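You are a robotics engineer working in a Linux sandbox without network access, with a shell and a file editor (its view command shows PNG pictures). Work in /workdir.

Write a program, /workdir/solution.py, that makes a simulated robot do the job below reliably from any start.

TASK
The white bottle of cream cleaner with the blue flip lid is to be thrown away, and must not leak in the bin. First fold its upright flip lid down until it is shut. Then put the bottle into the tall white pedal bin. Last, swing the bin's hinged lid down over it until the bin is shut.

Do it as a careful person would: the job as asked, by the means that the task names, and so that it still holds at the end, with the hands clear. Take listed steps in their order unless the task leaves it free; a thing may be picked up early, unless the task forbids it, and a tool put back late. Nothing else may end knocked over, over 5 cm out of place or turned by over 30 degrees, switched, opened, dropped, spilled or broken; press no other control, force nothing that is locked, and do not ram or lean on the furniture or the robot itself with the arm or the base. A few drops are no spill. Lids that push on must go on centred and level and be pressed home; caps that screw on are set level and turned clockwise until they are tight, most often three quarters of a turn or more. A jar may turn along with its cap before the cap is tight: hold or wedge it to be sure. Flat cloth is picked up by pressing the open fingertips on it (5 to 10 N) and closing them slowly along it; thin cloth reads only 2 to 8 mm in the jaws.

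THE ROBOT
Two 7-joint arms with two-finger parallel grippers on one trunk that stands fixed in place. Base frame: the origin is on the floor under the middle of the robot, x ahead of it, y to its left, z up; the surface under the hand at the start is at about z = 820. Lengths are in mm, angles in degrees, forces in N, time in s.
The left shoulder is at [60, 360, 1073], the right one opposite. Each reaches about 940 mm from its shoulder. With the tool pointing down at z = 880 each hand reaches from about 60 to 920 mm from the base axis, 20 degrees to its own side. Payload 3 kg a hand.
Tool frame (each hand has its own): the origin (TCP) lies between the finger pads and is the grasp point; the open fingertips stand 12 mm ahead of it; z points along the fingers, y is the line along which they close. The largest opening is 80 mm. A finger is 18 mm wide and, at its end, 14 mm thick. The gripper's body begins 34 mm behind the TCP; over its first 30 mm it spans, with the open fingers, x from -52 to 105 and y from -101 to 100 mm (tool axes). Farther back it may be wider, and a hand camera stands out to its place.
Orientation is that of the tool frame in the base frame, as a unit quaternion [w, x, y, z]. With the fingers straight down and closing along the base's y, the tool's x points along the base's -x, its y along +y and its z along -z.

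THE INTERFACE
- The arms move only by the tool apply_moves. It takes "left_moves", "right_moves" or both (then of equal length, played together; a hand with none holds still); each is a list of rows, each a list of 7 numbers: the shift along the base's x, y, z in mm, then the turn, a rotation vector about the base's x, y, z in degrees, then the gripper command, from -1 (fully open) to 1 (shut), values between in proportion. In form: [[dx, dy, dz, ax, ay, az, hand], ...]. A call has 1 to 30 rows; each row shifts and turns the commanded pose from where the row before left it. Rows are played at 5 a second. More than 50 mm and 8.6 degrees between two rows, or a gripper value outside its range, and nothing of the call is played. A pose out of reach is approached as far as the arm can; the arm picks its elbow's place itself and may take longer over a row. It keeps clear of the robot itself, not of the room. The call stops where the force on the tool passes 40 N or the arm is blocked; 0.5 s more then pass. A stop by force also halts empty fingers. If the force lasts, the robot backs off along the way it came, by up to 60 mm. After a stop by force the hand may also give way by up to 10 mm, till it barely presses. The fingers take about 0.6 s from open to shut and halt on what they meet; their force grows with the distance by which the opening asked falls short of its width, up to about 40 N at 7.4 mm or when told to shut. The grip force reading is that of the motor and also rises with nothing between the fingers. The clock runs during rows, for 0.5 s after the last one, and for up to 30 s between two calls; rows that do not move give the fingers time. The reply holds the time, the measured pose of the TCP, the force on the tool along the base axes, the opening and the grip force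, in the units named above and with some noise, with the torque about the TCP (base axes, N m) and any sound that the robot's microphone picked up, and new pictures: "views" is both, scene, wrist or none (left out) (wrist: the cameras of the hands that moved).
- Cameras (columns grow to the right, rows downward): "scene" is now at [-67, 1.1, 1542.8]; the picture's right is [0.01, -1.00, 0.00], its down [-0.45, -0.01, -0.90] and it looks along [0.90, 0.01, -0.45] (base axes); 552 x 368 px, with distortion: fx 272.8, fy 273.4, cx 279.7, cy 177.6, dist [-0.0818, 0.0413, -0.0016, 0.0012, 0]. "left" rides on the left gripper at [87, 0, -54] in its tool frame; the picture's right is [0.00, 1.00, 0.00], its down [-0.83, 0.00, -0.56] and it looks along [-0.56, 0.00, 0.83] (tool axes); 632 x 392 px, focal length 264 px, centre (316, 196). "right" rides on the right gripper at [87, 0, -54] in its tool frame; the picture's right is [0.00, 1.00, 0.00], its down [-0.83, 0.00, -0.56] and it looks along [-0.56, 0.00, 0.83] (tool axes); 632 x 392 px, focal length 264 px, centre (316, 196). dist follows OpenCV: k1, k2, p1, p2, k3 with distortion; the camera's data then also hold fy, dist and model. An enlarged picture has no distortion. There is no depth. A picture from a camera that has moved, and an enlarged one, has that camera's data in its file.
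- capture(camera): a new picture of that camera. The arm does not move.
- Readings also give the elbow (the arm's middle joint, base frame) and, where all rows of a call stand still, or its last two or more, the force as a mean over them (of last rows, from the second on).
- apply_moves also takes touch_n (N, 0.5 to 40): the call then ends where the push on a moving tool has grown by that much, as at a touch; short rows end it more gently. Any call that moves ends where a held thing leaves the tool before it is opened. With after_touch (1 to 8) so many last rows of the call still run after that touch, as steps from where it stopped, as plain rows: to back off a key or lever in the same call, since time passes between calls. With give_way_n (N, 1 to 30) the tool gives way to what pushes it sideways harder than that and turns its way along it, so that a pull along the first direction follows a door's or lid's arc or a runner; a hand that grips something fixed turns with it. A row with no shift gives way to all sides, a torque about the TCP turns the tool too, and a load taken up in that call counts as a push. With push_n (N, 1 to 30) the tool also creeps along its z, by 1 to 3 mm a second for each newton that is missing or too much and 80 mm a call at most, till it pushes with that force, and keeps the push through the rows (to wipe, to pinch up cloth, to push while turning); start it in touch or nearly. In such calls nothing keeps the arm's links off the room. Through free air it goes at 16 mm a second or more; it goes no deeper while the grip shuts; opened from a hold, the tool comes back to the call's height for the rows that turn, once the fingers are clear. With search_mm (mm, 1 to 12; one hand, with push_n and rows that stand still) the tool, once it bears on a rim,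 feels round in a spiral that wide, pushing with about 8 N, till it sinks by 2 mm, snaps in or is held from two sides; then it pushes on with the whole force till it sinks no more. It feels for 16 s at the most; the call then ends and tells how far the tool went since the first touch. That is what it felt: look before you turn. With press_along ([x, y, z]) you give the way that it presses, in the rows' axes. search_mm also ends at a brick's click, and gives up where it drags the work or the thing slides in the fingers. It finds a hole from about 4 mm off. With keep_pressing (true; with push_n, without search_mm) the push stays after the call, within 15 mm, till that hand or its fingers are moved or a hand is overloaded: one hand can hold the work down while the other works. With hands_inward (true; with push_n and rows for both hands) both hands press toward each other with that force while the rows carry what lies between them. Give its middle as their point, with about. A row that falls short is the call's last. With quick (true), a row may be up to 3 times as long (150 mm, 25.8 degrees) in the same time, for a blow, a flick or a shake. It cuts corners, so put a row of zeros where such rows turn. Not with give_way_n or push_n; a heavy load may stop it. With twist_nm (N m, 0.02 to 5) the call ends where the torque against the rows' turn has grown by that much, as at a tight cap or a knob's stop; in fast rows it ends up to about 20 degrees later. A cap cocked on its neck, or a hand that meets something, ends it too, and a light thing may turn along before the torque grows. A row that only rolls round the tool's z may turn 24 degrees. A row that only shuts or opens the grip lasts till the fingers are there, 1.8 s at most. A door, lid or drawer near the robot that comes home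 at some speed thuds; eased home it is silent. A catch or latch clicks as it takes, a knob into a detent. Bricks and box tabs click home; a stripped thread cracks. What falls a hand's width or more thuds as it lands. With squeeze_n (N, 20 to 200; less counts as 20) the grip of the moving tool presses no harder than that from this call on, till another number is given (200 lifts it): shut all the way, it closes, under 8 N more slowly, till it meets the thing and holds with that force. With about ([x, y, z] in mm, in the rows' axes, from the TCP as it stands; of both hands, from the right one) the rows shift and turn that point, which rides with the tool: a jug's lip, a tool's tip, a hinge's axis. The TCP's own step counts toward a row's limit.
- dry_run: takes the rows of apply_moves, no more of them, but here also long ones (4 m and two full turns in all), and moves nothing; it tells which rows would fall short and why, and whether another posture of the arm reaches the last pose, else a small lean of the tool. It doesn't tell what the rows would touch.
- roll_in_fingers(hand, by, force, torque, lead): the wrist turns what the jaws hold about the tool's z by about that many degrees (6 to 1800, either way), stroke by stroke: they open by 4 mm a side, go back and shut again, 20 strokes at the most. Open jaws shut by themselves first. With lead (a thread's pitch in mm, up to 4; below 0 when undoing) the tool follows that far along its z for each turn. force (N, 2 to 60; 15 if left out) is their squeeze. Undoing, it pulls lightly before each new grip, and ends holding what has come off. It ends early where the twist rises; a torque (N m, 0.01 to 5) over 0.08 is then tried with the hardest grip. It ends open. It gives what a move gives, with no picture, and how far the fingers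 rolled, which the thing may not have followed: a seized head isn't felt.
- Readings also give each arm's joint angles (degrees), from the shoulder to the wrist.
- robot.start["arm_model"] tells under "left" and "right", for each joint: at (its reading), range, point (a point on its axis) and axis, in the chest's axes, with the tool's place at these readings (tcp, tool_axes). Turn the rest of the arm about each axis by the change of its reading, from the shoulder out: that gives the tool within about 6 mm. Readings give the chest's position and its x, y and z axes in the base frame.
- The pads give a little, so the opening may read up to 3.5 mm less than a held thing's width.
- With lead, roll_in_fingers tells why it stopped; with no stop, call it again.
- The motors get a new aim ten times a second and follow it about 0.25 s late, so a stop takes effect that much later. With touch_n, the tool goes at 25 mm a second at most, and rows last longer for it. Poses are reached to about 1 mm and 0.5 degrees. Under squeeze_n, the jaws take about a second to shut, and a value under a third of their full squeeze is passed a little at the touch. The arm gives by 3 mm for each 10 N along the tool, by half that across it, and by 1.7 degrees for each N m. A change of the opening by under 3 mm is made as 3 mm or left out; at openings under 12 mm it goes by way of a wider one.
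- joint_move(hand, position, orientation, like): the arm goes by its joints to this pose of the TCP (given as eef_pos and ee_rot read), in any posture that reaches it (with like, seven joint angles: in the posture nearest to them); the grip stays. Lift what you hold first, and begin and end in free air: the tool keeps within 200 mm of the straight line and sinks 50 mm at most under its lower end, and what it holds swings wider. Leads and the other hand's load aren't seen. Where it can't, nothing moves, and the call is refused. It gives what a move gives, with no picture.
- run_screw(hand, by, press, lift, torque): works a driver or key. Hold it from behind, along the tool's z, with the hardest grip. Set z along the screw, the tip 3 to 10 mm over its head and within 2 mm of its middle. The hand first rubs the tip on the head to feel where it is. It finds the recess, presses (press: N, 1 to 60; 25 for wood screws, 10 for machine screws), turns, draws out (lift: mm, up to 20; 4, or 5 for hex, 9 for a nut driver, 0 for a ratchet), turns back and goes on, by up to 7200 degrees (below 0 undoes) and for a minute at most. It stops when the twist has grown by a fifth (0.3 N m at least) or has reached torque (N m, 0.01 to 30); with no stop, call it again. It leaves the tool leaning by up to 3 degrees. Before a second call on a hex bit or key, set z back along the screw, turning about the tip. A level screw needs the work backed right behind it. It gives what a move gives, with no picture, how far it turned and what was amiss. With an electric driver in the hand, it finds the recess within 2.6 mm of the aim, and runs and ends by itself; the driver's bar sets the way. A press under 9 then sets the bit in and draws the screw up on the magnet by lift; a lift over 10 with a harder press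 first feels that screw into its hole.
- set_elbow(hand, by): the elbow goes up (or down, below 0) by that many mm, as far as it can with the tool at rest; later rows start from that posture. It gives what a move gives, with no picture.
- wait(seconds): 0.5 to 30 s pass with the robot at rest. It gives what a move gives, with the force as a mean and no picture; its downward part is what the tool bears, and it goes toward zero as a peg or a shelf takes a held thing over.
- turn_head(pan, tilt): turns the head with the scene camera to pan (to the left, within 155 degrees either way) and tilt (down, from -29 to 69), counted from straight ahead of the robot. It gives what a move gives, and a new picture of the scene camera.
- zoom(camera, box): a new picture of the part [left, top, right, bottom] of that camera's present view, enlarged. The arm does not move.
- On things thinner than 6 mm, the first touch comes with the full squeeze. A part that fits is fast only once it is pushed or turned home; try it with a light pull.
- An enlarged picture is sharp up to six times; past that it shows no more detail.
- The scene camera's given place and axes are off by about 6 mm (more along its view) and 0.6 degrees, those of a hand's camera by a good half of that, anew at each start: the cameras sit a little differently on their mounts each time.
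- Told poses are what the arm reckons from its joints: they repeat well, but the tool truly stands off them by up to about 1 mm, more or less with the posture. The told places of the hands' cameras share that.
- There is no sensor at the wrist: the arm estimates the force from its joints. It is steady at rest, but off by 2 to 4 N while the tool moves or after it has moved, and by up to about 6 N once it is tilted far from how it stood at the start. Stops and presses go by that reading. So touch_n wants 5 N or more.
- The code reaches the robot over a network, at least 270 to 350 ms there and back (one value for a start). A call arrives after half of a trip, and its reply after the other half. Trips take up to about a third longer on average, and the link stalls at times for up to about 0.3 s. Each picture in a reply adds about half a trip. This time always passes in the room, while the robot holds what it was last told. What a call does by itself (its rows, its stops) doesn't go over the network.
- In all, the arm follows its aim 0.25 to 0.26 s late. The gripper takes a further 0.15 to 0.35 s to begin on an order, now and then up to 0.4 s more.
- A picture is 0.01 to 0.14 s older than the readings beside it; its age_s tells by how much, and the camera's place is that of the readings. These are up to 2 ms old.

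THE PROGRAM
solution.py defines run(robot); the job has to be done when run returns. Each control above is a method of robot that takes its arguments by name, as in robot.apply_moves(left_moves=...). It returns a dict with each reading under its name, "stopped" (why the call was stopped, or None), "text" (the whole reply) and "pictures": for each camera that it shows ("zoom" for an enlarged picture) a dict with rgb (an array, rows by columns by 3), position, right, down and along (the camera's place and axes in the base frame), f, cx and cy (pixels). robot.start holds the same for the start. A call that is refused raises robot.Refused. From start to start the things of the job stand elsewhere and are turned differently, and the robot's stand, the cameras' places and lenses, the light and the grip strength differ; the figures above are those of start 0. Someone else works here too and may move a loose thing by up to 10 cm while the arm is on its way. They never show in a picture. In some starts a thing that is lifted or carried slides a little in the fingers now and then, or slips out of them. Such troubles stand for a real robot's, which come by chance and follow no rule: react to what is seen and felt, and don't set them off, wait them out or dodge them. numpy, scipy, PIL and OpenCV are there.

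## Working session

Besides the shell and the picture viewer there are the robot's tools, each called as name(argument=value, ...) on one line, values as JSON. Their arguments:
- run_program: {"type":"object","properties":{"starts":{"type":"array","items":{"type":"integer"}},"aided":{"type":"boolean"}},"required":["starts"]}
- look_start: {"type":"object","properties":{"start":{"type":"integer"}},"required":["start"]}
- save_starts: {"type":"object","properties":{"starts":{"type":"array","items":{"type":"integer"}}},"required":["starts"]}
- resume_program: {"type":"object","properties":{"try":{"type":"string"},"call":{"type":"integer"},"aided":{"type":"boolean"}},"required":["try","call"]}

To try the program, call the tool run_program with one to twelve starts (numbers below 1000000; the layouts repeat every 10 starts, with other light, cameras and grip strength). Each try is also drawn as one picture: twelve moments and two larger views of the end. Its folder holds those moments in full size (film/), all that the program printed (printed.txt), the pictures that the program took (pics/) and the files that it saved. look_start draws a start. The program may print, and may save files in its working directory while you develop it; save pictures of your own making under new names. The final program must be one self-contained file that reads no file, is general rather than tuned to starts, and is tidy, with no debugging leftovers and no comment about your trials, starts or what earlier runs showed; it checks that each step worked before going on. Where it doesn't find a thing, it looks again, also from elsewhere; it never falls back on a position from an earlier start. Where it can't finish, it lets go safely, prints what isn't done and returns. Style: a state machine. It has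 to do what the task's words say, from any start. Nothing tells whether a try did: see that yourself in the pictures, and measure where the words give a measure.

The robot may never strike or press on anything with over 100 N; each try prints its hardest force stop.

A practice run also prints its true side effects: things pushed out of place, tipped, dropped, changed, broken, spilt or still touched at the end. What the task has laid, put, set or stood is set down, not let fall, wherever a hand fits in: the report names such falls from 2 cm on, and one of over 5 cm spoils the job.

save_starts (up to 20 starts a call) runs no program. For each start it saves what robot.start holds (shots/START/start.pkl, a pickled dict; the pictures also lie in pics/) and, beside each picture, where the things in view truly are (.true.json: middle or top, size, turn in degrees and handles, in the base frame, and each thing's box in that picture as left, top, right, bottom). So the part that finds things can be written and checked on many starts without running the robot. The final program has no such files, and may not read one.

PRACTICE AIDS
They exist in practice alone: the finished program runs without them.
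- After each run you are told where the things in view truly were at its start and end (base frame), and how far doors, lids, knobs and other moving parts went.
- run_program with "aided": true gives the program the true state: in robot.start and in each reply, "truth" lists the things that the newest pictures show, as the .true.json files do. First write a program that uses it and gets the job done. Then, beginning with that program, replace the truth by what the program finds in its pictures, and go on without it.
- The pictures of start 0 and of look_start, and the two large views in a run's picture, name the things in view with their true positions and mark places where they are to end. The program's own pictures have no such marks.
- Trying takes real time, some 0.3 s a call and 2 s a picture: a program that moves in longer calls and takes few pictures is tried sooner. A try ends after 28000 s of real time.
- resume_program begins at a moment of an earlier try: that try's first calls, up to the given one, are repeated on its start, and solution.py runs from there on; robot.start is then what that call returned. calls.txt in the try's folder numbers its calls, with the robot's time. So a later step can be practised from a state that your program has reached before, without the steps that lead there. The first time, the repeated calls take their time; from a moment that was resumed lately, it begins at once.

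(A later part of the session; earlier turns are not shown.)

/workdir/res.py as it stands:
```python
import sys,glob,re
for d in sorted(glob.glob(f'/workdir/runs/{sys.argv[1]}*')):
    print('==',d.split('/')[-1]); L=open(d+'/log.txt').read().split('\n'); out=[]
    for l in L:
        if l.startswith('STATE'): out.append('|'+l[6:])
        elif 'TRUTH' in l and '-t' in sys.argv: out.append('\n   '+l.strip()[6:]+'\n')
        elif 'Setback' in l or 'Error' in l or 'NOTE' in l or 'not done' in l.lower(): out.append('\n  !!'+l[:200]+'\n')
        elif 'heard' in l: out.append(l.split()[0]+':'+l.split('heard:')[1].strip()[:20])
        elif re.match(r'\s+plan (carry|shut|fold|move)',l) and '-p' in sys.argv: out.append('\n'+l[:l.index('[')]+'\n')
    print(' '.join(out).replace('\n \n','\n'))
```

run_program(starts=[250,251,252,253,254,255,256,257,258,259], aided=true)

```text
start 250: the program ran to its end; ended at 155 s after 62 calls; force stops 0; side effects: none; picture: runs/045_start250/film.png
truly, at the start (base frame, mm): cream cleaner flip lid middle [629.0, -266.0, 1046.0], turned to 100.0 degrees (shut 0.0, open 150.0); cream cleaner middle [621.0, -292.0, 923.0], turned -17.0 degrees; pedal bin middle [684.0, 177.0, 992.0], turned 5.0 degrees; pedal bin lid middle [671.0, 324.0, 1294.0], turned to 94.0 degrees (shut 0.0, open 94.0)
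truly, at the end (base frame, mm): cream cleaner flip lid middle [691.0, 186.0, 1054.0], turned to -0.0 degrees (shut 0.0, open 150.0); cream cleaner middle [691.0, 186.0, 947.0], turned -1.0 degrees; pedal bin middle [684.0, 177.0, 992.0], turned 5.0 degrees; pedal bin lid middle [684.0, 176.0, 1183.0], turned to -0.0 degrees (shut 0.0, open 94.0)
truly, parts that move: cream cleaner flip lid turns from 0 (shut) to 150 (open) degrees: 100 at the start, -0 to 100 on the way, -0 at the end; pedal bin lid turns from 0 (shut) to 94 (open) degrees: 94 at the start, -0 to 94 on the way, -0 at the end; pedal turns from 0 (shut) to 6 (open) degrees: -0 at the start, -0 to -0 on the way, -0 at the end; kitchen scale tare button slides from 0 (shut) to 2 (open) mm: -0 at the start, -0 to -0 on the way, -0 at the end; top drawer of the left unit slides from 0 (shut) to 635 (open) mm: 0 at the start, 0 to 0 on the way, 0 at the end; rice cooker heat dial turns from 210 (shut) to 0 (open) degrees: 210 at the start, 210 to 210 on the way, 210 at the end

start 251: the program ran to its end; ended at 176 s after 60 calls; force stops 0; side effects: none; picture: runs/045_start251/film.png
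truly, at the start (base frame, mm): cream cleaner flip lid middle [744.0, -149.0, 1046.0], turned to 100.0 degrees (shut 0.0, open 150.0); cream cleaner middle [718.0, -158.0, 923.0], turned -72.0 degrees; pedal bin middle [742.0, 44.0, 992.0], turned -176.0 degrees; pedal bin lid middle [752.0, -104.0, 1294.0], turned to 94.0 degrees (shut 0.0, open 94.0)
truly, at the end (base frame, mm): cream cleaner flip lid middle [763.0, 59.0, 1054.0], turned to -0.0 degrees (shut 0.0, open 150.0); cream cleaner middle [763.0, 60.0, 947.0], turned -62.0 degrees; pedal bin middle [742.0, 44.0, 992.0], turned -176.0 degrees; pedal bin lid middle [742.0, 45.0, 1183.0], turned to -0.0 degrees (shut 0.0, open 94.0)
truly, parts that move: cream cleaner flip lid turns from 0 (shut) to 150 (open) degrees: 100 at the start, -0 to 100 on the way, -0 at the end; pedal bin lid turns from 0 (shut) to 94 (open) degrees: 94 at the start, -0 to 94 on the way, -0 at the end; kitchen scale tare button slides from 0 (shut) to 2 (open) mm: -0 at the start, -0 to -0 on the way, -0 at the end; pedal turns from 0 (shut) to 6 (open) degrees: -0 at the start, -0 to -0 on the way, -0 at the end; top drawer of the left unit slides from 0 (shut) to 635 (open) mm: 0 at the start, 0 to 0 on the way, 0 at the end

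start 252: the program ran to its end; ended at 121 s after 51 calls; force stops 0; side effects: none; picture: runs/045_start252/film.png
truly, at the start (base frame, mm): cream cleaner flip lid middle [420.0, -313.0, 1046.0], turned to 100.0 degrees (shut 0.0, open 150.0); cream cleaner middle [429.0, -287.0, 923.0], turned 161.0 degrees; pedal bin middle [500.0, 140.0, 992.0], turned -90.0 degrees; pedal bin lid middle [648.0, 140.0, 1294.0], turned to 94.0 degrees (shut 0.0, open 94.0); spice jar middle [875.0, 253.0, 1620.0], turned -82.0 degrees; kettle lid middle [881.0, 545.0, 1035.0], turned to -0.0 degrees (shut 0.0, open 82.0)
truly, at the end (base frame, mm): cream cleaner flip lid middle [500.0, 143.0, 1054.0], turned to -0.0 degrees (shut 0.0, open 150.0); cream cleaner middle [500.0, 143.0, 947.0], turned -162.0 degrees; pedal bin middle [500.0, 140.0, 992.0], turned -90.0 degrees; pedal bin lid middle [499.0, 140.0, 1183.0], turned to -0.0 degrees (shut 0.0, open 94.0); measuring jug middle [400.0, 505.0, 892.0], turned -90.0 degrees
truly, parts that move: cream cleaner flip lid turns from 0 (shut) to 150 (open) degrees: 100 at the start, -0 to 100 on the way, -0 at the end; pedal bin lid turns from 0 (shut) to 94 (open) degrees: 94 at the start, -0 to 94 on the way, -0 at the end; kettle lid turns from 0 (shut) to 82 (open) degrees: -0 at the start, -0 to -0 on the way, -0 at the end; kitchen scale tare button slides from 0 (shut) to 2 (open) mm: -0 at the start, -0 to -0 on the way, -0 at the end; pedal turns from 0 (shut) to 6 (open) degrees: -0 at the start, -0 to -0 on the way, -0 at the end; top drawer of the left unit slides from 0 (shut) to 635 (open) mm: 0 at the start, 0 to 0 on the way, 0 at the end; rice cooker heat dial turns from 210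 (shut) to 0 (open) degrees: 210 at the start, 210 to 210 on the way, 210 at the end

start 253: the program ran to its end; ended at 111 s after 44 calls; force stops 0; side effects: none; picture: runs/045_start253/film.png
truly, at the start (base frame, mm): cream cleaner flip lid middle [472.0, -211.0, 1046.0], turned to 100.0 degrees (shut 0.0, open 150.0); cream cleaner middle [491.0, -191.0, 923.0], turned 137.0 degrees; pedal bin middle [500.0, 190.0, 992.0], turned -90.0 degrees; pedal bin lid middle [648.0, 190.0, 1294.0], turned to 94.0 degrees (shut 0.0, open 94.0); saucepan lid middle [632.0, -550.0, 935.0], turned 0.0 degrees; spice jar middle [875.0, 303.0, 1620.0], turned -82.0 degrees; rice cooker lid middle [883.0, 250.0, 1035.0], turned -90.0 degrees; spice jar middle [871.0, 240.0, 1620.0], turned -99.0 degrees
truly, at the end (base frame, mm): cream cleaner flip lid middle [502.0, 198.0, 1054.0], turned to -0.0 degrees (shut 0.0, open 150.0); cream cleaner middle [502.0, 197.0, 947.0], turned -177.0 degrees; pedal bin middle [500.0, 190.0, 992.0], turned -90.0 degrees; pedal bin lid middle [499.0, 190.0, 1183.0], turned to -0.0 degrees (shut 0.0, open 94.0); measuring jug middle [400.0, 555.0, 892.0], turned -90.0 degrees
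truly, parts that move: cream cleaner flip lid turns from 0 (shut) to 150 (open) degrees: 100 at the start, -0 to 100 on the way, -0 at the end; pedal bin lid turns from 0 (shut) to 94 (open) degrees: 94 at the start, -0 to 94 on the way, -0 at the end; kitchen scale tare button slides from 0 (shut) to 2 (open) mm: -0 at the start, -0 to -0 on the way, -0 at the end; top drawer of the left unit slides from 0 (shut) to 635 (open) mm: 0 at the start, 0 to 0 on the way, 0 at the end; pedal turns from 0 (shut) to 6 (open) degrees: -0 at the start, -0 to -0 on the way, -0 at the end; rice cooker heat dial turns from 210 (shut) to 0 (open) degrees: 210 at the start, 210 to 210 on the way, 210 at the end

start 254: the program ran to its end; ended at 174 s after 69 calls; force stops 0; side effects: none; picture: runs/045_start254/film.png
truly, at the start (base frame, mm): cream cleaner flip lid middle [716.0, -317.0, 1046.0], turned to 100.0 degrees (shut 0.0, open 150.0); cream cleaner middle [727.0, -292.0, 923.0], turned 156.0 degrees; pedal bin middle [670.0, 237.0, 992.0], turned -96.0 degrees; pedal bin lid middle [817.0, 221.0, 1294.0], turned to 94.0 degrees (shut 0.0, open 94.0)
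truly, at the end (base frame, mm): cream cleaner flip lid middle [677.0, 243.0, 1054.0], turned to -0.0 degrees (shut 0.0, open 150.0); cream cleaner middle [677.0, 243.0, 947.0], turned 176.0 degrees; pedal bin middle [670.0, 237.0, 992.0], turned -96.0 degrees; pedal bin lid middle [669.0, 237.0, 1183.0], turned to -0.0 degrees (shut 0.0, open 94.0)
truly, parts that move: cream cleaner flip lid turns from 0 (shut) to 150 (open) degrees: 100 at the start, -0 to 100 on the way, -0 at the end; pedal bin lid turns from 0 (shut) to 94 (open) degrees: 94 at the start, -0 to 94 on the way, -0 at the end; kitchen scale tare button slides from 0 (shut) to 2 (open) mm: -0 at the start, -0 to -0 on the way, -0 at the end; top drawer of the left unit slides from 0 (shut) to 635 (open) mm: 0 at the start, 0 to 0 on the way, 0 at the end; pedal turns from 0 (shut) to 6 (open) degrees: -0 at the start, -0 to -0 on the way, -0 at the end

start 255: the program ran to its end; ended at 139 s after 49 calls; force stops 0; side effects: none; picture: runs/045_start255/film.png
truly, at the start (base frame, mm): cream cleaner flip lid middle [495.0, -189.0, 1046.0], turned to 100.0 degrees (shut 0.0, open 150.0); cream cleaner middle [519.0, -177.0, 923.0], turned 116.0 degrees; pedal bin middle [700.0, 190.0, 992.0], turned -90.0 degrees; pedal bin lid middle [848.0, 190.0, 1294.0], turned to 94.0 degrees (shut 0.0, open 94.0)
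truly, at the end (base frame, mm): cream cleaner flip lid middle [709.0, 182.0, 1054.0], turned to -0.0 degrees (shut 0.0, open 150.0); cream cleaner middle [708.0, 182.0, 947.0], turned 79.0 degrees; pedal bin middle [700.0, 190.0, 992.0], turned -90.0 degrees; pedal bin lid middle [699.0, 190.0, 1183.0], turned to -0.0 degrees (shut 0.0, open 94.0)
truly, parts that move: cream cleaner flip lid turns from 0 (shut) to 150 (open) degrees: 100 at the start, -0 to 100 on the way, -0 at the end; pedal bin lid turns from 0 (shut) to 94 (open) degrees: 94 at the start, -0 to 94 on the way, -0 at the end; pedal turns from 0 (shut) to 6 (open) degrees: -0 at the start, -0 to -0 on the way, -0 at the end; kitchen scale tare button slides from 0 (shut) to 2 (open) mm: -0 at the start, -0 to -0 on the way, -0 at the end; rice cooker heat dial turns from 210 (shut) to 0 (open) degrees: 210 at the start, 210 to 210 on the way, 210 at the end

start 256: the program ran to its end; ended at 146 s after 49 calls; force stops 0; side effects: none; picture: runs/045_start256/film.png
truly, at the start (base frame, mm): cream cleaner flip lid middle [717.0, -219.0, 1046.0], turned to 100.0 degrees (shut 0.0, open 150.0); cream cleaner middle [696.0, -202.0, 923.0], turned -129.0 degrees; pedal bin middle [680.0, 86.0, 992.0], turned -11.0 degrees; pedal bin lid middle [707.0, 231.0, 1294.0], turned to 94.0 degrees (shut 0.0, open 94.0)
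truly, at the end (base frame, mm): cream cleaner flip lid middle [683.0, 101.0, 1054.0], turned to -0.0 degrees (shut 0.0, open 150.0); cream cleaner middle [683.0, 100.0, 947.0], turned -156.0 degrees; pedal bin middle [680.0, 86.0, 992.0], turned -11.0 degrees; pedal bin lid middle [680.0, 85.0, 1183.0], turned to -0.0 degrees (shut 0.0, open 94.0)
truly, parts that move: cream cleaner flip lid turns from 0 (shut) to 150 (open) degrees: 100 at the start, -0 to 100 on the way, -0 at the end; pedal bin lid turns from 0 (shut) to 94 (open) degrees: 94 at the start, -0 to 94 on the way, -0 at the end; pedal turns from 0 (shut) to 6 (open) degrees: -0 at the start, -0 to -0 on the way, -0 at the end; kitchen scale tare button slides from 0 (shut) to 2 (open) mm: -0 at the start, -0 to -0 on the way, -0 at the end; top drawer of the left unit slides from 0 (shut) to 635 (open) mm: 0 at the start, 0 to 0 on the way, 0 at the end; rice cooker heat dial turns from 210 (shut) to 0 (open) degrees: 210 at the start, 210 to 210 on the way, 210 at the end

start 257: the program ran to its end; ended at 138 s after 56 calls; force stops 0; side effects: none; picture: runs/045_start257/film.png
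truly, at the start (base frame, mm): cream cleaner flip lid middle [459.0, -282.0, 1046.0], turned to 100.0 degrees (shut 0.0, open 150.0); cream cleaner middle [476.0, -260.0, 923.0], turned 142.0 degrees; pedal bin middle [484.0, 119.0, 992.0], turned 176.0 degrees; pedal bin lid middle [475.0, -29.0, 1294.0], turned to 94.0 degrees (shut 0.0, open 94.0)
truly, at the end (base frame, mm): cream cleaner flip lid middle [485.0, 127.0, 1054.0], turned to -0.0 degrees (shut 0.0, open 150.0); cream cleaner middle [485.0, 127.0, 947.0], turned -144.0 degrees; pedal bin middle [484.0, 119.0, 992.0], turned 176.0 degrees; pedal bin lid middle [484.0, 120.0, 1183.0], turned to -0.0 degrees (shut 0.0, open 94.0)
truly, parts that move: cream cleaner flip lid turns from 0 (shut) to 150 (open) degrees: 100 at the start, -0 to 100 on the way, -0 at the end; pedal bin lid turns from 0 (shut) to 94 (open) degrees: 94 at the start, -0 to 94 on the way, -0 at the end; kitchen scale tare button slides from 0 (shut) to 2 (open) mm: -0 at the start, -0 to -0 on the way, -0 at the end; spray bottle trigger turns from 0 (shut) to 20 (open) degrees: -0 at the start, -0 to -0 on the way, -0 at the end; pedal turns from 0 (shut) to 6 (open) degrees: -0 at the start, -0 to -0 on the way, -0 at the end; rice cooker heat dial turns from 210 (shut) to 0 (open) degrees: 210 at the start, 210 to 210 on the way, 210 at the end; kettle switch turns from 0 (shut) to 14 (open) degrees: 0 at the start, 0 to 0 on the way, 0 at the end; kettle lid turns from 0 (shut) to 82 (open) degrees: -0 at the start, -0 to -0 on the way, -0 at the end

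start 258: the program ran to its end; ended at 352 s after 179 calls; force stops 0; side effects: none; picture: runs/045_start258/film.png
truly, at the start (base frame, mm): cream cleaner flip lid middle [396.0, -29.0, 1046.0], turned to 100.0 degrees (shut 0.0, open 150.0); cream cleaner middle [413.0, -51.0, 923.0], turned 38.0 degrees; pedal bin middle [550.0, 140.0, 992.0], turned -90.0 degrees; pedal bin lid middle [698.0, 140.0, 1294.0], turned to 94.0 degrees (shut 0.0, open 94.0)
truly, at the end (base frame, mm): cream cleaner flip lid middle [549.0, 152.0, 1054.0], turned to -0.0 degrees (shut 0.0, open 150.0); cream cleaner middle [549.0, 151.0, 947.0], turned -179.0 degrees; pedal bin middle [550.0, 140.0, 992.0], turned -90.0 degrees; pedal bin lid middle [549.0, 140.0, 1183.0], turned to -0.0 degrees (shut 0.0, open 94.0); measuring jug middle [450.0, 505.0, 892.0], turned -90.0 degrees
truly, parts that move: cream cleaner flip lid turns from 0 (shut) to 150 (open) degrees: 100 at the start, -0 to 100 on the way, -0 at the end; pedal bin lid turns from 0 (shut) to 94 (open) degrees: 94 at the start, -0 to 94 on the way, -0 at the end; kitchen scale tare button slides from 0 (shut) to 2 (open) mm: -0 at the start, -0 to -0 on the way, -0 at the end; pedal turns from 0 (shut) to 6 (open) degrees: -0 at the start, -0 to -0 on the way, -0 at the end; top drawer of the left unit slides from 0 (shut) to 635 (open) mm: 0 at the start, 0 to 0 on the way, 0 at the end; second drawer of the left unit slides from 0 (shut) to 635 (open) mm: 0 at the start, 0 to 0 on the way, 0 at the end; rice cooker heat dial turns from 210 (shut) to 0 (open) degrees: 210 at the start, 210 to 210 on the way, 210 at the end

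start 259: the program ran to its end; ended at 140 s after 56 calls; force stops 0; side effects: none; picture: runs/045_start259/film.png
truly, at the start (base frame, mm): cream cleaner flip lid middle [467.0, -176.0, 1046.0], turned to 100.0 degrees (shut 0.0, open 150.0); cream cleaner middle [492.0, -186.0, 923.0], turned 69.0 degrees; pedal bin middle [600.0, 140.0, 992.0], turned -90.0 degrees; pedal bin lid middle [748.0, 140.0, 1294.0], turned to 94.0 degrees (shut 0.0, open 94.0)
truly, at the end (base frame, mm): cream cleaner flip lid middle [606.0, 151.0, 1054.0], turned to -0.0 degrees (shut 0.0, open 150.0); cream cleaner middle [605.0, 151.0, 947.0], turned 138.0 degrees; pedal bin middle [600.0, 140.0, 992.0], turned -90.0 degrees; pedal bin lid middle [599.0, 140.0, 1183.0], turned to -0.0 degrees (shut 0.0, open 94.0)
truly, parts that move: cream cleaner flip lid turns from 0 (shut) to 150 (open) degrees: 100 at the start, -0 to 100 on the way, -0 at the end; pedal bin lid turns from 0 (shut) to 94 (open) degrees: 94 at the start, -0 to 94 on the way, -0 at the end; kitchen scale tare button slides from 0 (shut) to 2 (open) mm: -0 at the start, -0 to -0 on the way, -0 at the end; pedal turns from 0 (shut) to 6 (open) degrees: -0 at the start, -0 to -0 on the way, -0 at the end; spray bottle trigger turns from 0 (shut) to 20 (open) degrees: -0 at the start, -0 to -0 on the way, -0 at the end; dial turns from 0 (shut) to 355 (open) degrees: 0 at the start, 0 to 0 on the way, 0 at the end; rice cooker heat dial turns from 210 (shut) to 0 (open) degrees: 210 at the start, 210 to 210 on the way, 210 at the end; kettle lid turns from 0 (shut) to 82 (open) degrees: -0 at the start, -0 to -0 on the way, -0 at the end
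```

```bash
cd /workdir; python3 res.py 045 | sed 's/|draw_back |find_bin |look_into_bin |find_bottle//; s/|get_clear |find_bin |look_into_bin |find_bottle/~/' | cut -c1-200; grep -H "NOTE" runs/045*/log.txt | cut -c6-90
```

```text
== 045_start250
 
  !!NOTE offset before fold [39.4 52.8  0. ]
 |fold_flip_lid #18:click |choose_hand |move_bottle |put_in_bin |look_into_bin |shut_bin |find_bin
== 045_start251
 
  !!NOTE offset before fold [ 42.  -47.6   0. ]
 |fold_flip_lid #18:click |choose_hand |move_bottle |put_in_bin |look_into_bin |shut_bin |find_bin
== 045_start252
 
  !!NOTE offset before fold [-45.6  85.5   0. ]
 |fold_flip_lid 
  !!Setback in fold_flip_lid: the bottle isn't where it was
 ~ |fold_flip_lid #26:click |choose_hand |put_in_bin |look_into_bin |shut_bin #48:thud |find_bin
== 045_start253
 |fold_flip_lid #16:click 
  !!NOTE offset before carry [-55.9 -32.2   0. ]
 |choose_hand |put_in_bin |look_into_bin |shut_bin |find_bin
== 045_start254
 
  !!NOTE offset before fold [ 5.5 68.8  0. ]
 |fold_flip_lid #18:click |choose_hand |move_bottle |put_in_bin |look_into_bin |shut_bin |tip_bin_lid |shut_bin |find_bin
== 045_start255
 
  !!NOTE offset before fold [-16.1  88.6   0. ]
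 |fold_flip_lid #17:click |choose_hand |put_in_bin |look_into_bin |shut_bin |tip_bin_lid |shut_bin |find_bin
== 045_start256
 |fold_flip_lid #16:click 
  !!NOTE offset before carry [-13.6  80.4   0. ]
 |choose_hand |move_bottle 
  !!Setback in move_bottle: no hand can reach
 ~ |choose_hand |put_in_bin |look_into_bin |shut_bin |find_bin
== 045_start257
|draw_back |find_bin |look_into_bin 
  !!NOTE hidden
 |survey_counter |fold_flip_lid #31:click |choose_hand |put_in_bin |look_into_bin |shut_bin |find_bin
== 045_start258
 
  !!NOTE offset before fold [ 84.5 -21.8   0. ]
 |fold_flip_lid #18:click |choose_hand |put_in_bin #28:thud 
  !!Setback in put_in_bin: the bottle slipped out
 ~ |survey_counter |measure_fallen 
  !!NOTE fallen err [ 0.1  1.3 -0. ] z 843 way -0.2 roll 0.0 flip 0 0.0
 |stand_bottle_up 
  !!NOTE fallen err [-0.3  1.2 -0.6] z 843 way -0.7 roll 0.0 flip 0 0.0
  !!Setback in stand_bottle_up: stopped in row 6 (right hand): the held thing left the tool; the commanded pose is now the measured one
 ~ |survey_counter |measure_fallen 
  !!NOTE fallen err [ 1.  -0.  -0.4] z 843 way 0.0 roll 0.0 flip 0 0.0
 |stand_bottle_up 
  !!NOTE fallen err [ 0.5  0.1 -0. ] z 843 way -0.3 roll 0.0 flip 0 0.0
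 |find_bottle |fold_flip_lid |choose_hand |put_in_bin 
  !!Setback in put_in_bin: the bottle slipped out
 ~ |fold_flip_lid |choose_hand |put_in_bin |look_into_bin |shut_bin |find_bin
== 045_start259
|draw_back |find_bin |look_into_bin 
  !!NOTE hidden
 |survey_counter |fold_flip_lid #31:click |choose_hand |put_in_bin |look_into_bin |shut_bin |find_bin
045_start250/log.txt:NOTE offset before fold [39.4 52.8  0. ]
045_start251/log.txt:NOTE offset before fold [ 42.  -47.6   0. ]
045_start252/log.txt:NOTE offset before fold [-45.6  85.5   0. ]
045_start253/log.txt:NOTE offset before carry [-55.9 -32.2   0. ]
045_start254/log.txt:NOTE offset before fold [ 5.5 68.8  0. ]
045_start255/log.txt:NOTE offset before fold [-16.1  88.6   0. ]
045_start256/log.txt:NOTE offset before carry [-13.6  80.4   0. ]
045_start257/log.txt:NOTE hidden
045_start258/log.txt:NOTE offset before fold [ 84.5 -21.8   0. ]
045_start258/log.txt:NOTE fallen err [ 0.1  1.3 -0. ] z 843 way -0.2 roll 0.0 flip 0 
045_start258/log.txt:NOTE fallen err [-0.3  1.2 -0.6] z 843 way -0.7 roll 0.0 flip 0 
045_start258/log.txt:NOTE fallen err [ 1.  -0.  -0.4] z 843 way 0.0 roll 0.0 flip 0 0
045_start258/log.txt:NOTE fallen err [ 0.5  0.1 -0. ] z 843 way -0.3 roll 0.0 flip 0 
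045_start259/log.txt:NOTE hidden
```

```bash
cd /workdir/dev; ls; wc -l p1_base.py p2_vision.py p3_plan.py p4_job.py; cat mk.sh; mkdir -p keep/c046; cp p1_base.py p2_vision.py p3_plan.py p4_job.py keep/c046/; cat p1_base.py
```

```text
a.txt
b.txt
chk1.py
d_drop.py
d_fake.py
d_log.py
d_resume.py
d_stop.py
d_tfall.py
d_truth.py
d_until.py
e1.py
e10.py
e11.py
e12.py
e13.py
e14.py
e15.py
e16.py
e17.py
e18.py
e19.py
e2.py
e20.py
e21.py
e22.py
e23.py
e24.py
e25.py
e26.py
e27.py
e28.py
e3.py
e4.py
e5.py
e6.py
e7.py
e8.py
e9.py
ed.py
fitik.py
keep
mk.sh
p1_base.py
p2_vision.py
p3_plan.py
p4_job.py
p4_old.py
t2.py
t3.py
t4.py
t5.py
t6.py
t7.py
t8.py
tplan.py
vlib.py
x_settle.py
x_swivel.py
x_tip.py
xlib.py
  306 p1_base.py
  379 p2_vision.py
  480 p3_plan.py
  511 p4_job.py
 1676 total
#!/bin/bash
cd /workdir/dev; cat "$@" > /workdir/solution.py
"""Shut the cleaner's flip lid, stand the bottle in the pedal bin and shut the bin.

The file has four parts: geometry (the arms and the things), vision, path planning, and
the job itself, which is a state machine. Lengths are in mm and angles in degrees.
"""
from contextlib import suppress
from dataclasses import dataclass, replace

import cv2
import numpy as np
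from scipy import ndimage, optimize
from scipy.spatial.transform import Rotation

# ======================================================================================
# Geometry
# ======================================================================================

UP = np.array([0.0, 0.0, 1.0])
TOOL_DOWN = np.diag([-1.0, 1.0, -1.0])
SIDE = {"left": 1, "right": -1}
OTHER = {"left": "right", "right": "left"}
COUNTER_Z = 820.0

# The bottle. Heights count from its foot.
CAP_RADIUS = 20.0
CAP_TOP = 205.0
FLIP_PIVOT = 207.0
FLIP_THICKNESS = 8.5
GRIP_HEIGHT = 194.5

# The bin. Heights count from its foot, distances on its lid from the hinge.
BIN_RADIUS = 127.0
BIN_INNER_RADIUS = 114.5
BIN_FLOOR = 24.0
BIN_RIM = 345.0
BIN_PIVOT = 349.0
HINGE_OFFSET = 125.0
LID_RADIUS = 125.0
LID_OPEN = 94.0
LID_TIPPED = 78.0  # friction still holds the lid here
TAB_END = 272.0
TAB_HALF_WIDTH = 35.0
TAB_THICKNESS = 5.0


def unit(v):
    return v / np.linalg.norm(v, axis=-1, keepdims=True)


def length(v):
    return np.linalg.norm(v, axis=-1)


def wrap(angle):
    return (angle + 180.0) % 360.0 - 180.0


def heading(angle):
    """Level unit vectors of the given bearings."""
    a = np.radians(angle)
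    return np.stack([np.cos(a), np.sin(a), 0.0 * a], axis=-1)


def bearing(v):
    return np.degrees(np.arctan2(v[..., 1], v[..., 0]))


def turn(rotvec):
    """Rotation matrices of rotation vectors of any leading shape."""
    rotvec = np.asarray(rotvec, float)
    flat = Rotation.from_rotvec(rotvec.reshape(-1, 3), degrees=True).as_matrix()
    return flat.reshape(rotvec.shape + (3,))


def make_pose(position, yaw, tilt=0.0):
    """A pose is [x, y, z, yaw, lean about x, lean about y], counted from 'fingers down'.

    The leans are a rotation vector in the yawed frame. A tilt turns the hand about the
    line of its jaws, so that the fingers point along the bearing yaw.
    """
    position = np.asarray(position, float)
    parts = [position[..., 0], position[..., 1], position[..., 2], yaw, 0.0, -np.asarray(tilt)]
    return np.stack(np.broadcast_arrays(*parts), axis=-1)


def pose_axes(pose):
    lean = np.concatenate([pose[..., 4:], 0.0 * pose[..., :1]], axis=-1)
    return turn(pose[..., 3:4] * UP) @ turn(lean) @ TOOL_DOWN


def pose_of(position, axes):
    """The pose of a tool frame that is given by its origin and rotation matrix."""
    rotation = axes @ TOOL_DOWN
    up = rotation[..., 2, :]
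    across = np.cross(up, UP)
    angle = np.degrees(np.arctan2(length(across), up[..., 2]))
    lean = across * (angle / np.maximum(length(across), 1e-9))[..., None]
    yaw = bearing((rotation @ turn(-lean))[..., :, 0])
    return np.concatenate([position, yaw[..., None], lean[..., :2]], axis=-1)


def shifted(pose, offset):
    offset = np.asarray(offset, float)
    return pose + np.concatenate([offset, 0.0 * offset], axis=-1)


def box_distance(*gaps):
    """Signed distance to a box, from how far a point lies outside it on each axis."""
    gaps = np.broadcast_arrays(*gaps)
    outside = np.sqrt(sum(np.maximum(g, 0.0) ** 2 for g in gaps))
    return outside + np.minimum(np.maximum.reduce(gaps), 0.0)


@dataclass
class Bottle:
    """foot: middle of its base. facing: bearing from the flip lid's hinge to its tab."""
    foot: np.ndarray
    facing: float
    flip: float

    DISC = 18.85 * heading(np.arange(0.0, 360.0, 18.0))

    @property
    def cap(self):
        return self.foot + CAP_TOP * UP

    @property
    def is_shut(self):
        return self.flip == 0.0

    def moved(self, offset):
        return replace(self, foot=self.foot + offset)

    def top_parts(self, eye):
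        """(corners, is blue) of convex bodies: cap, flip lid, tab and, if it hides them from the eye, the neck."""
        (c, s, _), (cf, sf, _) = heading(np.array([self.facing, self.flip]))
        axes = np.array([[c, s, 0.0], [-s, c, 0.0], UP])
        flipped = np.array([[cf, 0.0, sf], [0.0, 1.0, 0.0], [-sf, 0.0, cf]])
        cap = np.vstack([self.DISC + z * UP for z in (190.8, 204.1)])
        lid = np.vstack([self.DISC + [CAP_RADIUS, 0.0, n] for n in (-1.2, 6.8)])
        tab = np.array([(x, y, n) for x in (30.0, 42.4) for y in (-5.9, 5.9) for n in (0.8, 2.1)])
        hinged = [part @ flipped + [-CAP_RADIUS, 0.0, FLIP_PIVOT] for part in (lid, tab)]
        parts = [(self.foot + part @ axes, True) for part in [cap] + hinged]
        if (eye - self.foot)[2] < 189.0:
            neck = np.vstack([0.9 * self.DISC + 190.0 * UP, self.DISC * [1.15, 2.0, 0.0] + 150.0 * UP])
            parts.append((self.foot + neck @ axes, False))
        return parts

    def distance(self, points):
        rel = points - self.foot
        return box_distance(length(rel[..., :2]) - 48.0, rel[..., 2] - FLIP_PIVOT - 44.0)


@dataclass
class Fallen:
    """The bottle on its side. cap: the point to grip. way: bearing from there to its foot.

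    roll: how far its front, where the flip lid's tab is, has rolled away from facing up.
    """
    cap: np.ndarray
    way: float
    roll: float
    flip: float

    @property
    def axes(self):
        return np.array([UP, heading(self.way + 90.0), -heading(self.way)])

    @property
    def axis_height(self):
        return 40.0 if self.roll % 180.0 else 23.0

    def along(self, distance):
        return self.cap + np.multiply.outer(distance, heading(self.way))

    def moved(self, offset):
        return replace(self, cap=self.cap + offset)

    def top_parts(self, eye):
        parts = Bottle(-GRIP_HEIGHT * UP, self.roll, self.flip).top_parts(self.axes @ (eye - self.cap))
        return [(self.cap + corners @ self.axes, is_blue) for corners, is_blue in parts]

    def edges(self, eye):
        """Points on the long edges of the body as seen from an eye, and the way across each."""
        heights = np.arange(6.0, 186.0, 5.0)
        middles = self.along(GRIP_HEIGHT - heights)
        aside = unit(np.cross(heading(self.way), middles - eye))
        front, side = (aside @ (heading(self.roll + angle) @ self.axes) for angle in (0.0, 90.0))
        half = np.hypot(front * np.interp(heights, [160.0, 175.0], [22.5, 18.0]),
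                        side * np.interp(heights, [145.0, 155.0, 186.0], [40.0, 37.0, 17.0]))
        return np.vstack([middles + k * half[:, None] * aside for k in (1, -1)]), np.vstack([aside, aside])


@dataclass
class Bin:
    """foot: middle of its base. hinge: bearing of the lid's hinge. lid: how far it is open."""
    foot: np.ndarray
    hinge: float
    lid: float

    @property
    def pivot(self):
        return self.foot + HINGE_OFFSET * heading(self.hinge) + BIN_PIVOT * UP

    def holds(self, point):
        return length((point - self.foot)[:2]) < BIN_INNER_RADIUS

    def lid_axes(self, lid=None):
        """Columns: from the hinge to the tab, along the hinge, out of the lid's top."""
        angle = np.radians(self.lid if lid is None else lid)[..., None]
        front = -heading(self.hinge)
        along = front * np.cos(angle) + UP * np.sin(angle)
        normal = UP * np.cos(angle) - front * np.sin(angle)
        return np.stack([along, np.cross(normal, along), normal], axis=-1)

    def on_lid(self, local, lid=None):
        return self.pivot + np.asarray(local, float) @ self.lid_axes(lid).T

    def distance(self, points, lid=None, with_tab=True):
        rel = points - self.foot
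        middle, half = (BIN_RADIUS + BIN_INNER_RADIUS) / 2, (BIN_RADIUS - BIN_INNER_RADIUS) / 2
        back, across = rel @ heading(self.hinge), rel @ heading(self.hinge + 90.0)
        parts = [box_distance(abs(np.hypot(back, across) - middle) - half, rel[..., 2] - BIN_PIVOT),
                 box_distance(abs(back + 155.0) - 32.0, abs(across) - 45.0, rel[..., 2] - 50.0)]
        r, a, n = np.moveaxis((points - self.pivot) @ self.lid_axes(lid), -1, 0)
        radius = np.hypot(r - LID_RADIUS, a)
        parts += [box_distance(radius - reach, n - top, -3.0 - n)
                  for reach, top in ((LID_RADIUS, 13.0), (105.0, 25.0), (65.0, 34.0))]
        if with_tab:
            parts.append(box_distance(abs(r - TAB_END + 15.0) - 15.0, abs(a) - TAB_HALF_WIDTH,
                                      abs(n - TAB_THICKNESS / 2) - TAB_THICKNESS / 2))
        return np.minimum.reduce(parts)


class Chain:
    """One arm's kinematics, and its body as spheres. Works on many postures at once."""

    # Centre in the tool frame and radius: palm, gripper body, what stands out from it, wrist.
    HAND = ([(x, y, -47, 14) for x in (-11, 11) for y in (-88, -62, -37, -12, 12, 37, 62, 88)]
            + [(0, y, -84, 29) for y in (-72, -36, 0, 36, 72)]
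            + [(90, 0, -60, 19), (58, 0, -86, 14), (-37, 0, -69, 23), (0, -68, -126, 28), (0, 68, -126, 28)]
            + [(0, 0, z, 47) for z in (-125, -165, -207, -245)])

    def __init__(self, start, hand):
        model = start["arm_model"][hand]
        origin, chest = np.array(start["chest position"]), np.array(start["chest axes"])
        self.zero = np.radians(model["at"])
        self.low, self.high = np.radians(model["range"]).T
        self.points = origin + np.array(model["point"]) @ chest
        self.axes = unit(np.array(model["axis"]) @ chest)
        self.skew = np.array([np.cross(np.eye(3), axis) for axis in self.axes])
        self.tcp = origin + np.array(model["tcp"]) @ chest
        self.tool = (np.array(model["tool_axes"]) @ chest).T
        self.shoulder = self.points[0]

        shoulder, upper, elbow, wrist = self.points[[0, 2, 3, 5]]
        back = self.axes[4] * np.sign(self.axes[4] @ (elbow - wrist))
        inward = -SIDE[hand] * self.axes[5] * np.sign(self.axes[5][1])
        links = {
            2: [(shoulder + (upper - shoulder) * k, 64) for k in (0.4, 0.6, 0.8)],
            3: [(elbow + self.axes[3] * k, 62) for k in (-50, 0, 50)],
            4: [(wrist + back * b + inward * i, r) for b, i, r in
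                ((340, 0, 60), (285, 0, 58), (230, 0, 56), (180, 48, 48), (120, 82, 38),
                 (60, 90, 38), (0, 82, 50))],
            5: [(wrist, 50), (wrist + inward * 35, 52),
                ((wrist + self.tcp - 207 * self.tool[:, 2]) / 2, 48)],
            6: [(self.tcp + self.tool @ s[:3], s[3]) for s in self.HAND]}
        self.spheres = {i: np.array([c for c, _ in link]) for i, link in links.items()}
        self.radii = np.array([r for link in links.values() for _, r in link], float)

    def frames(self, q):
        """Rotation and shift of each link from where it stood at the start."""
        rotation, shift = np.tile(np.eye(3), (len(q), 1, 1)), np.zeros((len(q), 3))
        frames = []
        for i, skew in enumerate(self.skew):
            angle = (q[:, i] - self.zero[i])[:, None, None]
            step = np.eye(3) + np.sin(angle) * skew + (1 - np.cos(angle)) * (skew @ skew)
            shift = shift + (rotation @ (self.points[i] - step @ self.points[i])[..., None])[..., 0]
            rotation = rotation @ step
            frames.append((rotation, shift))
        return frames

    def body(self, q):
        frames = self.frames(q)
        return np.concatenate([centres @ frames[i][0].swapaxes(1, 2) + frames[i][1][:, None]
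                               for i, centres in self.spheres.items()], axis=1)

    def follow(self, q, position, axes):
        """The posture that the least joint motion gives at a pose, and what it falls short by."""
        for _ in range(3):
            frames = self.frames(q)
            rotation, shift = frames[-1]
            tcp = rotation @ self.tcp + shift
            twist = 0.5 * np.cross(rotation @ self.tool, axes, axis=1).sum(axis=2)
            error = np.concatenate([position - tcp, 300.0 * twist], axis=1)
            if length(error).max() < 1.0:
                break
            axis = np.stack([r @ a for (r, _), a in zip(frames, self.axes)], axis=1)
            point = np.stack([r @ p + s for (r, s), p in zip(frames, self.points)], axis=1)
            jacobian = np.concatenate([np.cross(axis, tcp[:, None] - point), 300.0 * axis], axis=2)
            normal = jacobian.swapaxes(1, 2) @ jacobian + 30.0 * np.eye(6)
            step = (jacobian @ np.linalg.solve(normal, error[..., None]))[..., 0]
            q = np.clip(q + np.clip(step, -0.25, 0.25), self.low, self.high)
        return q, length(error)
```

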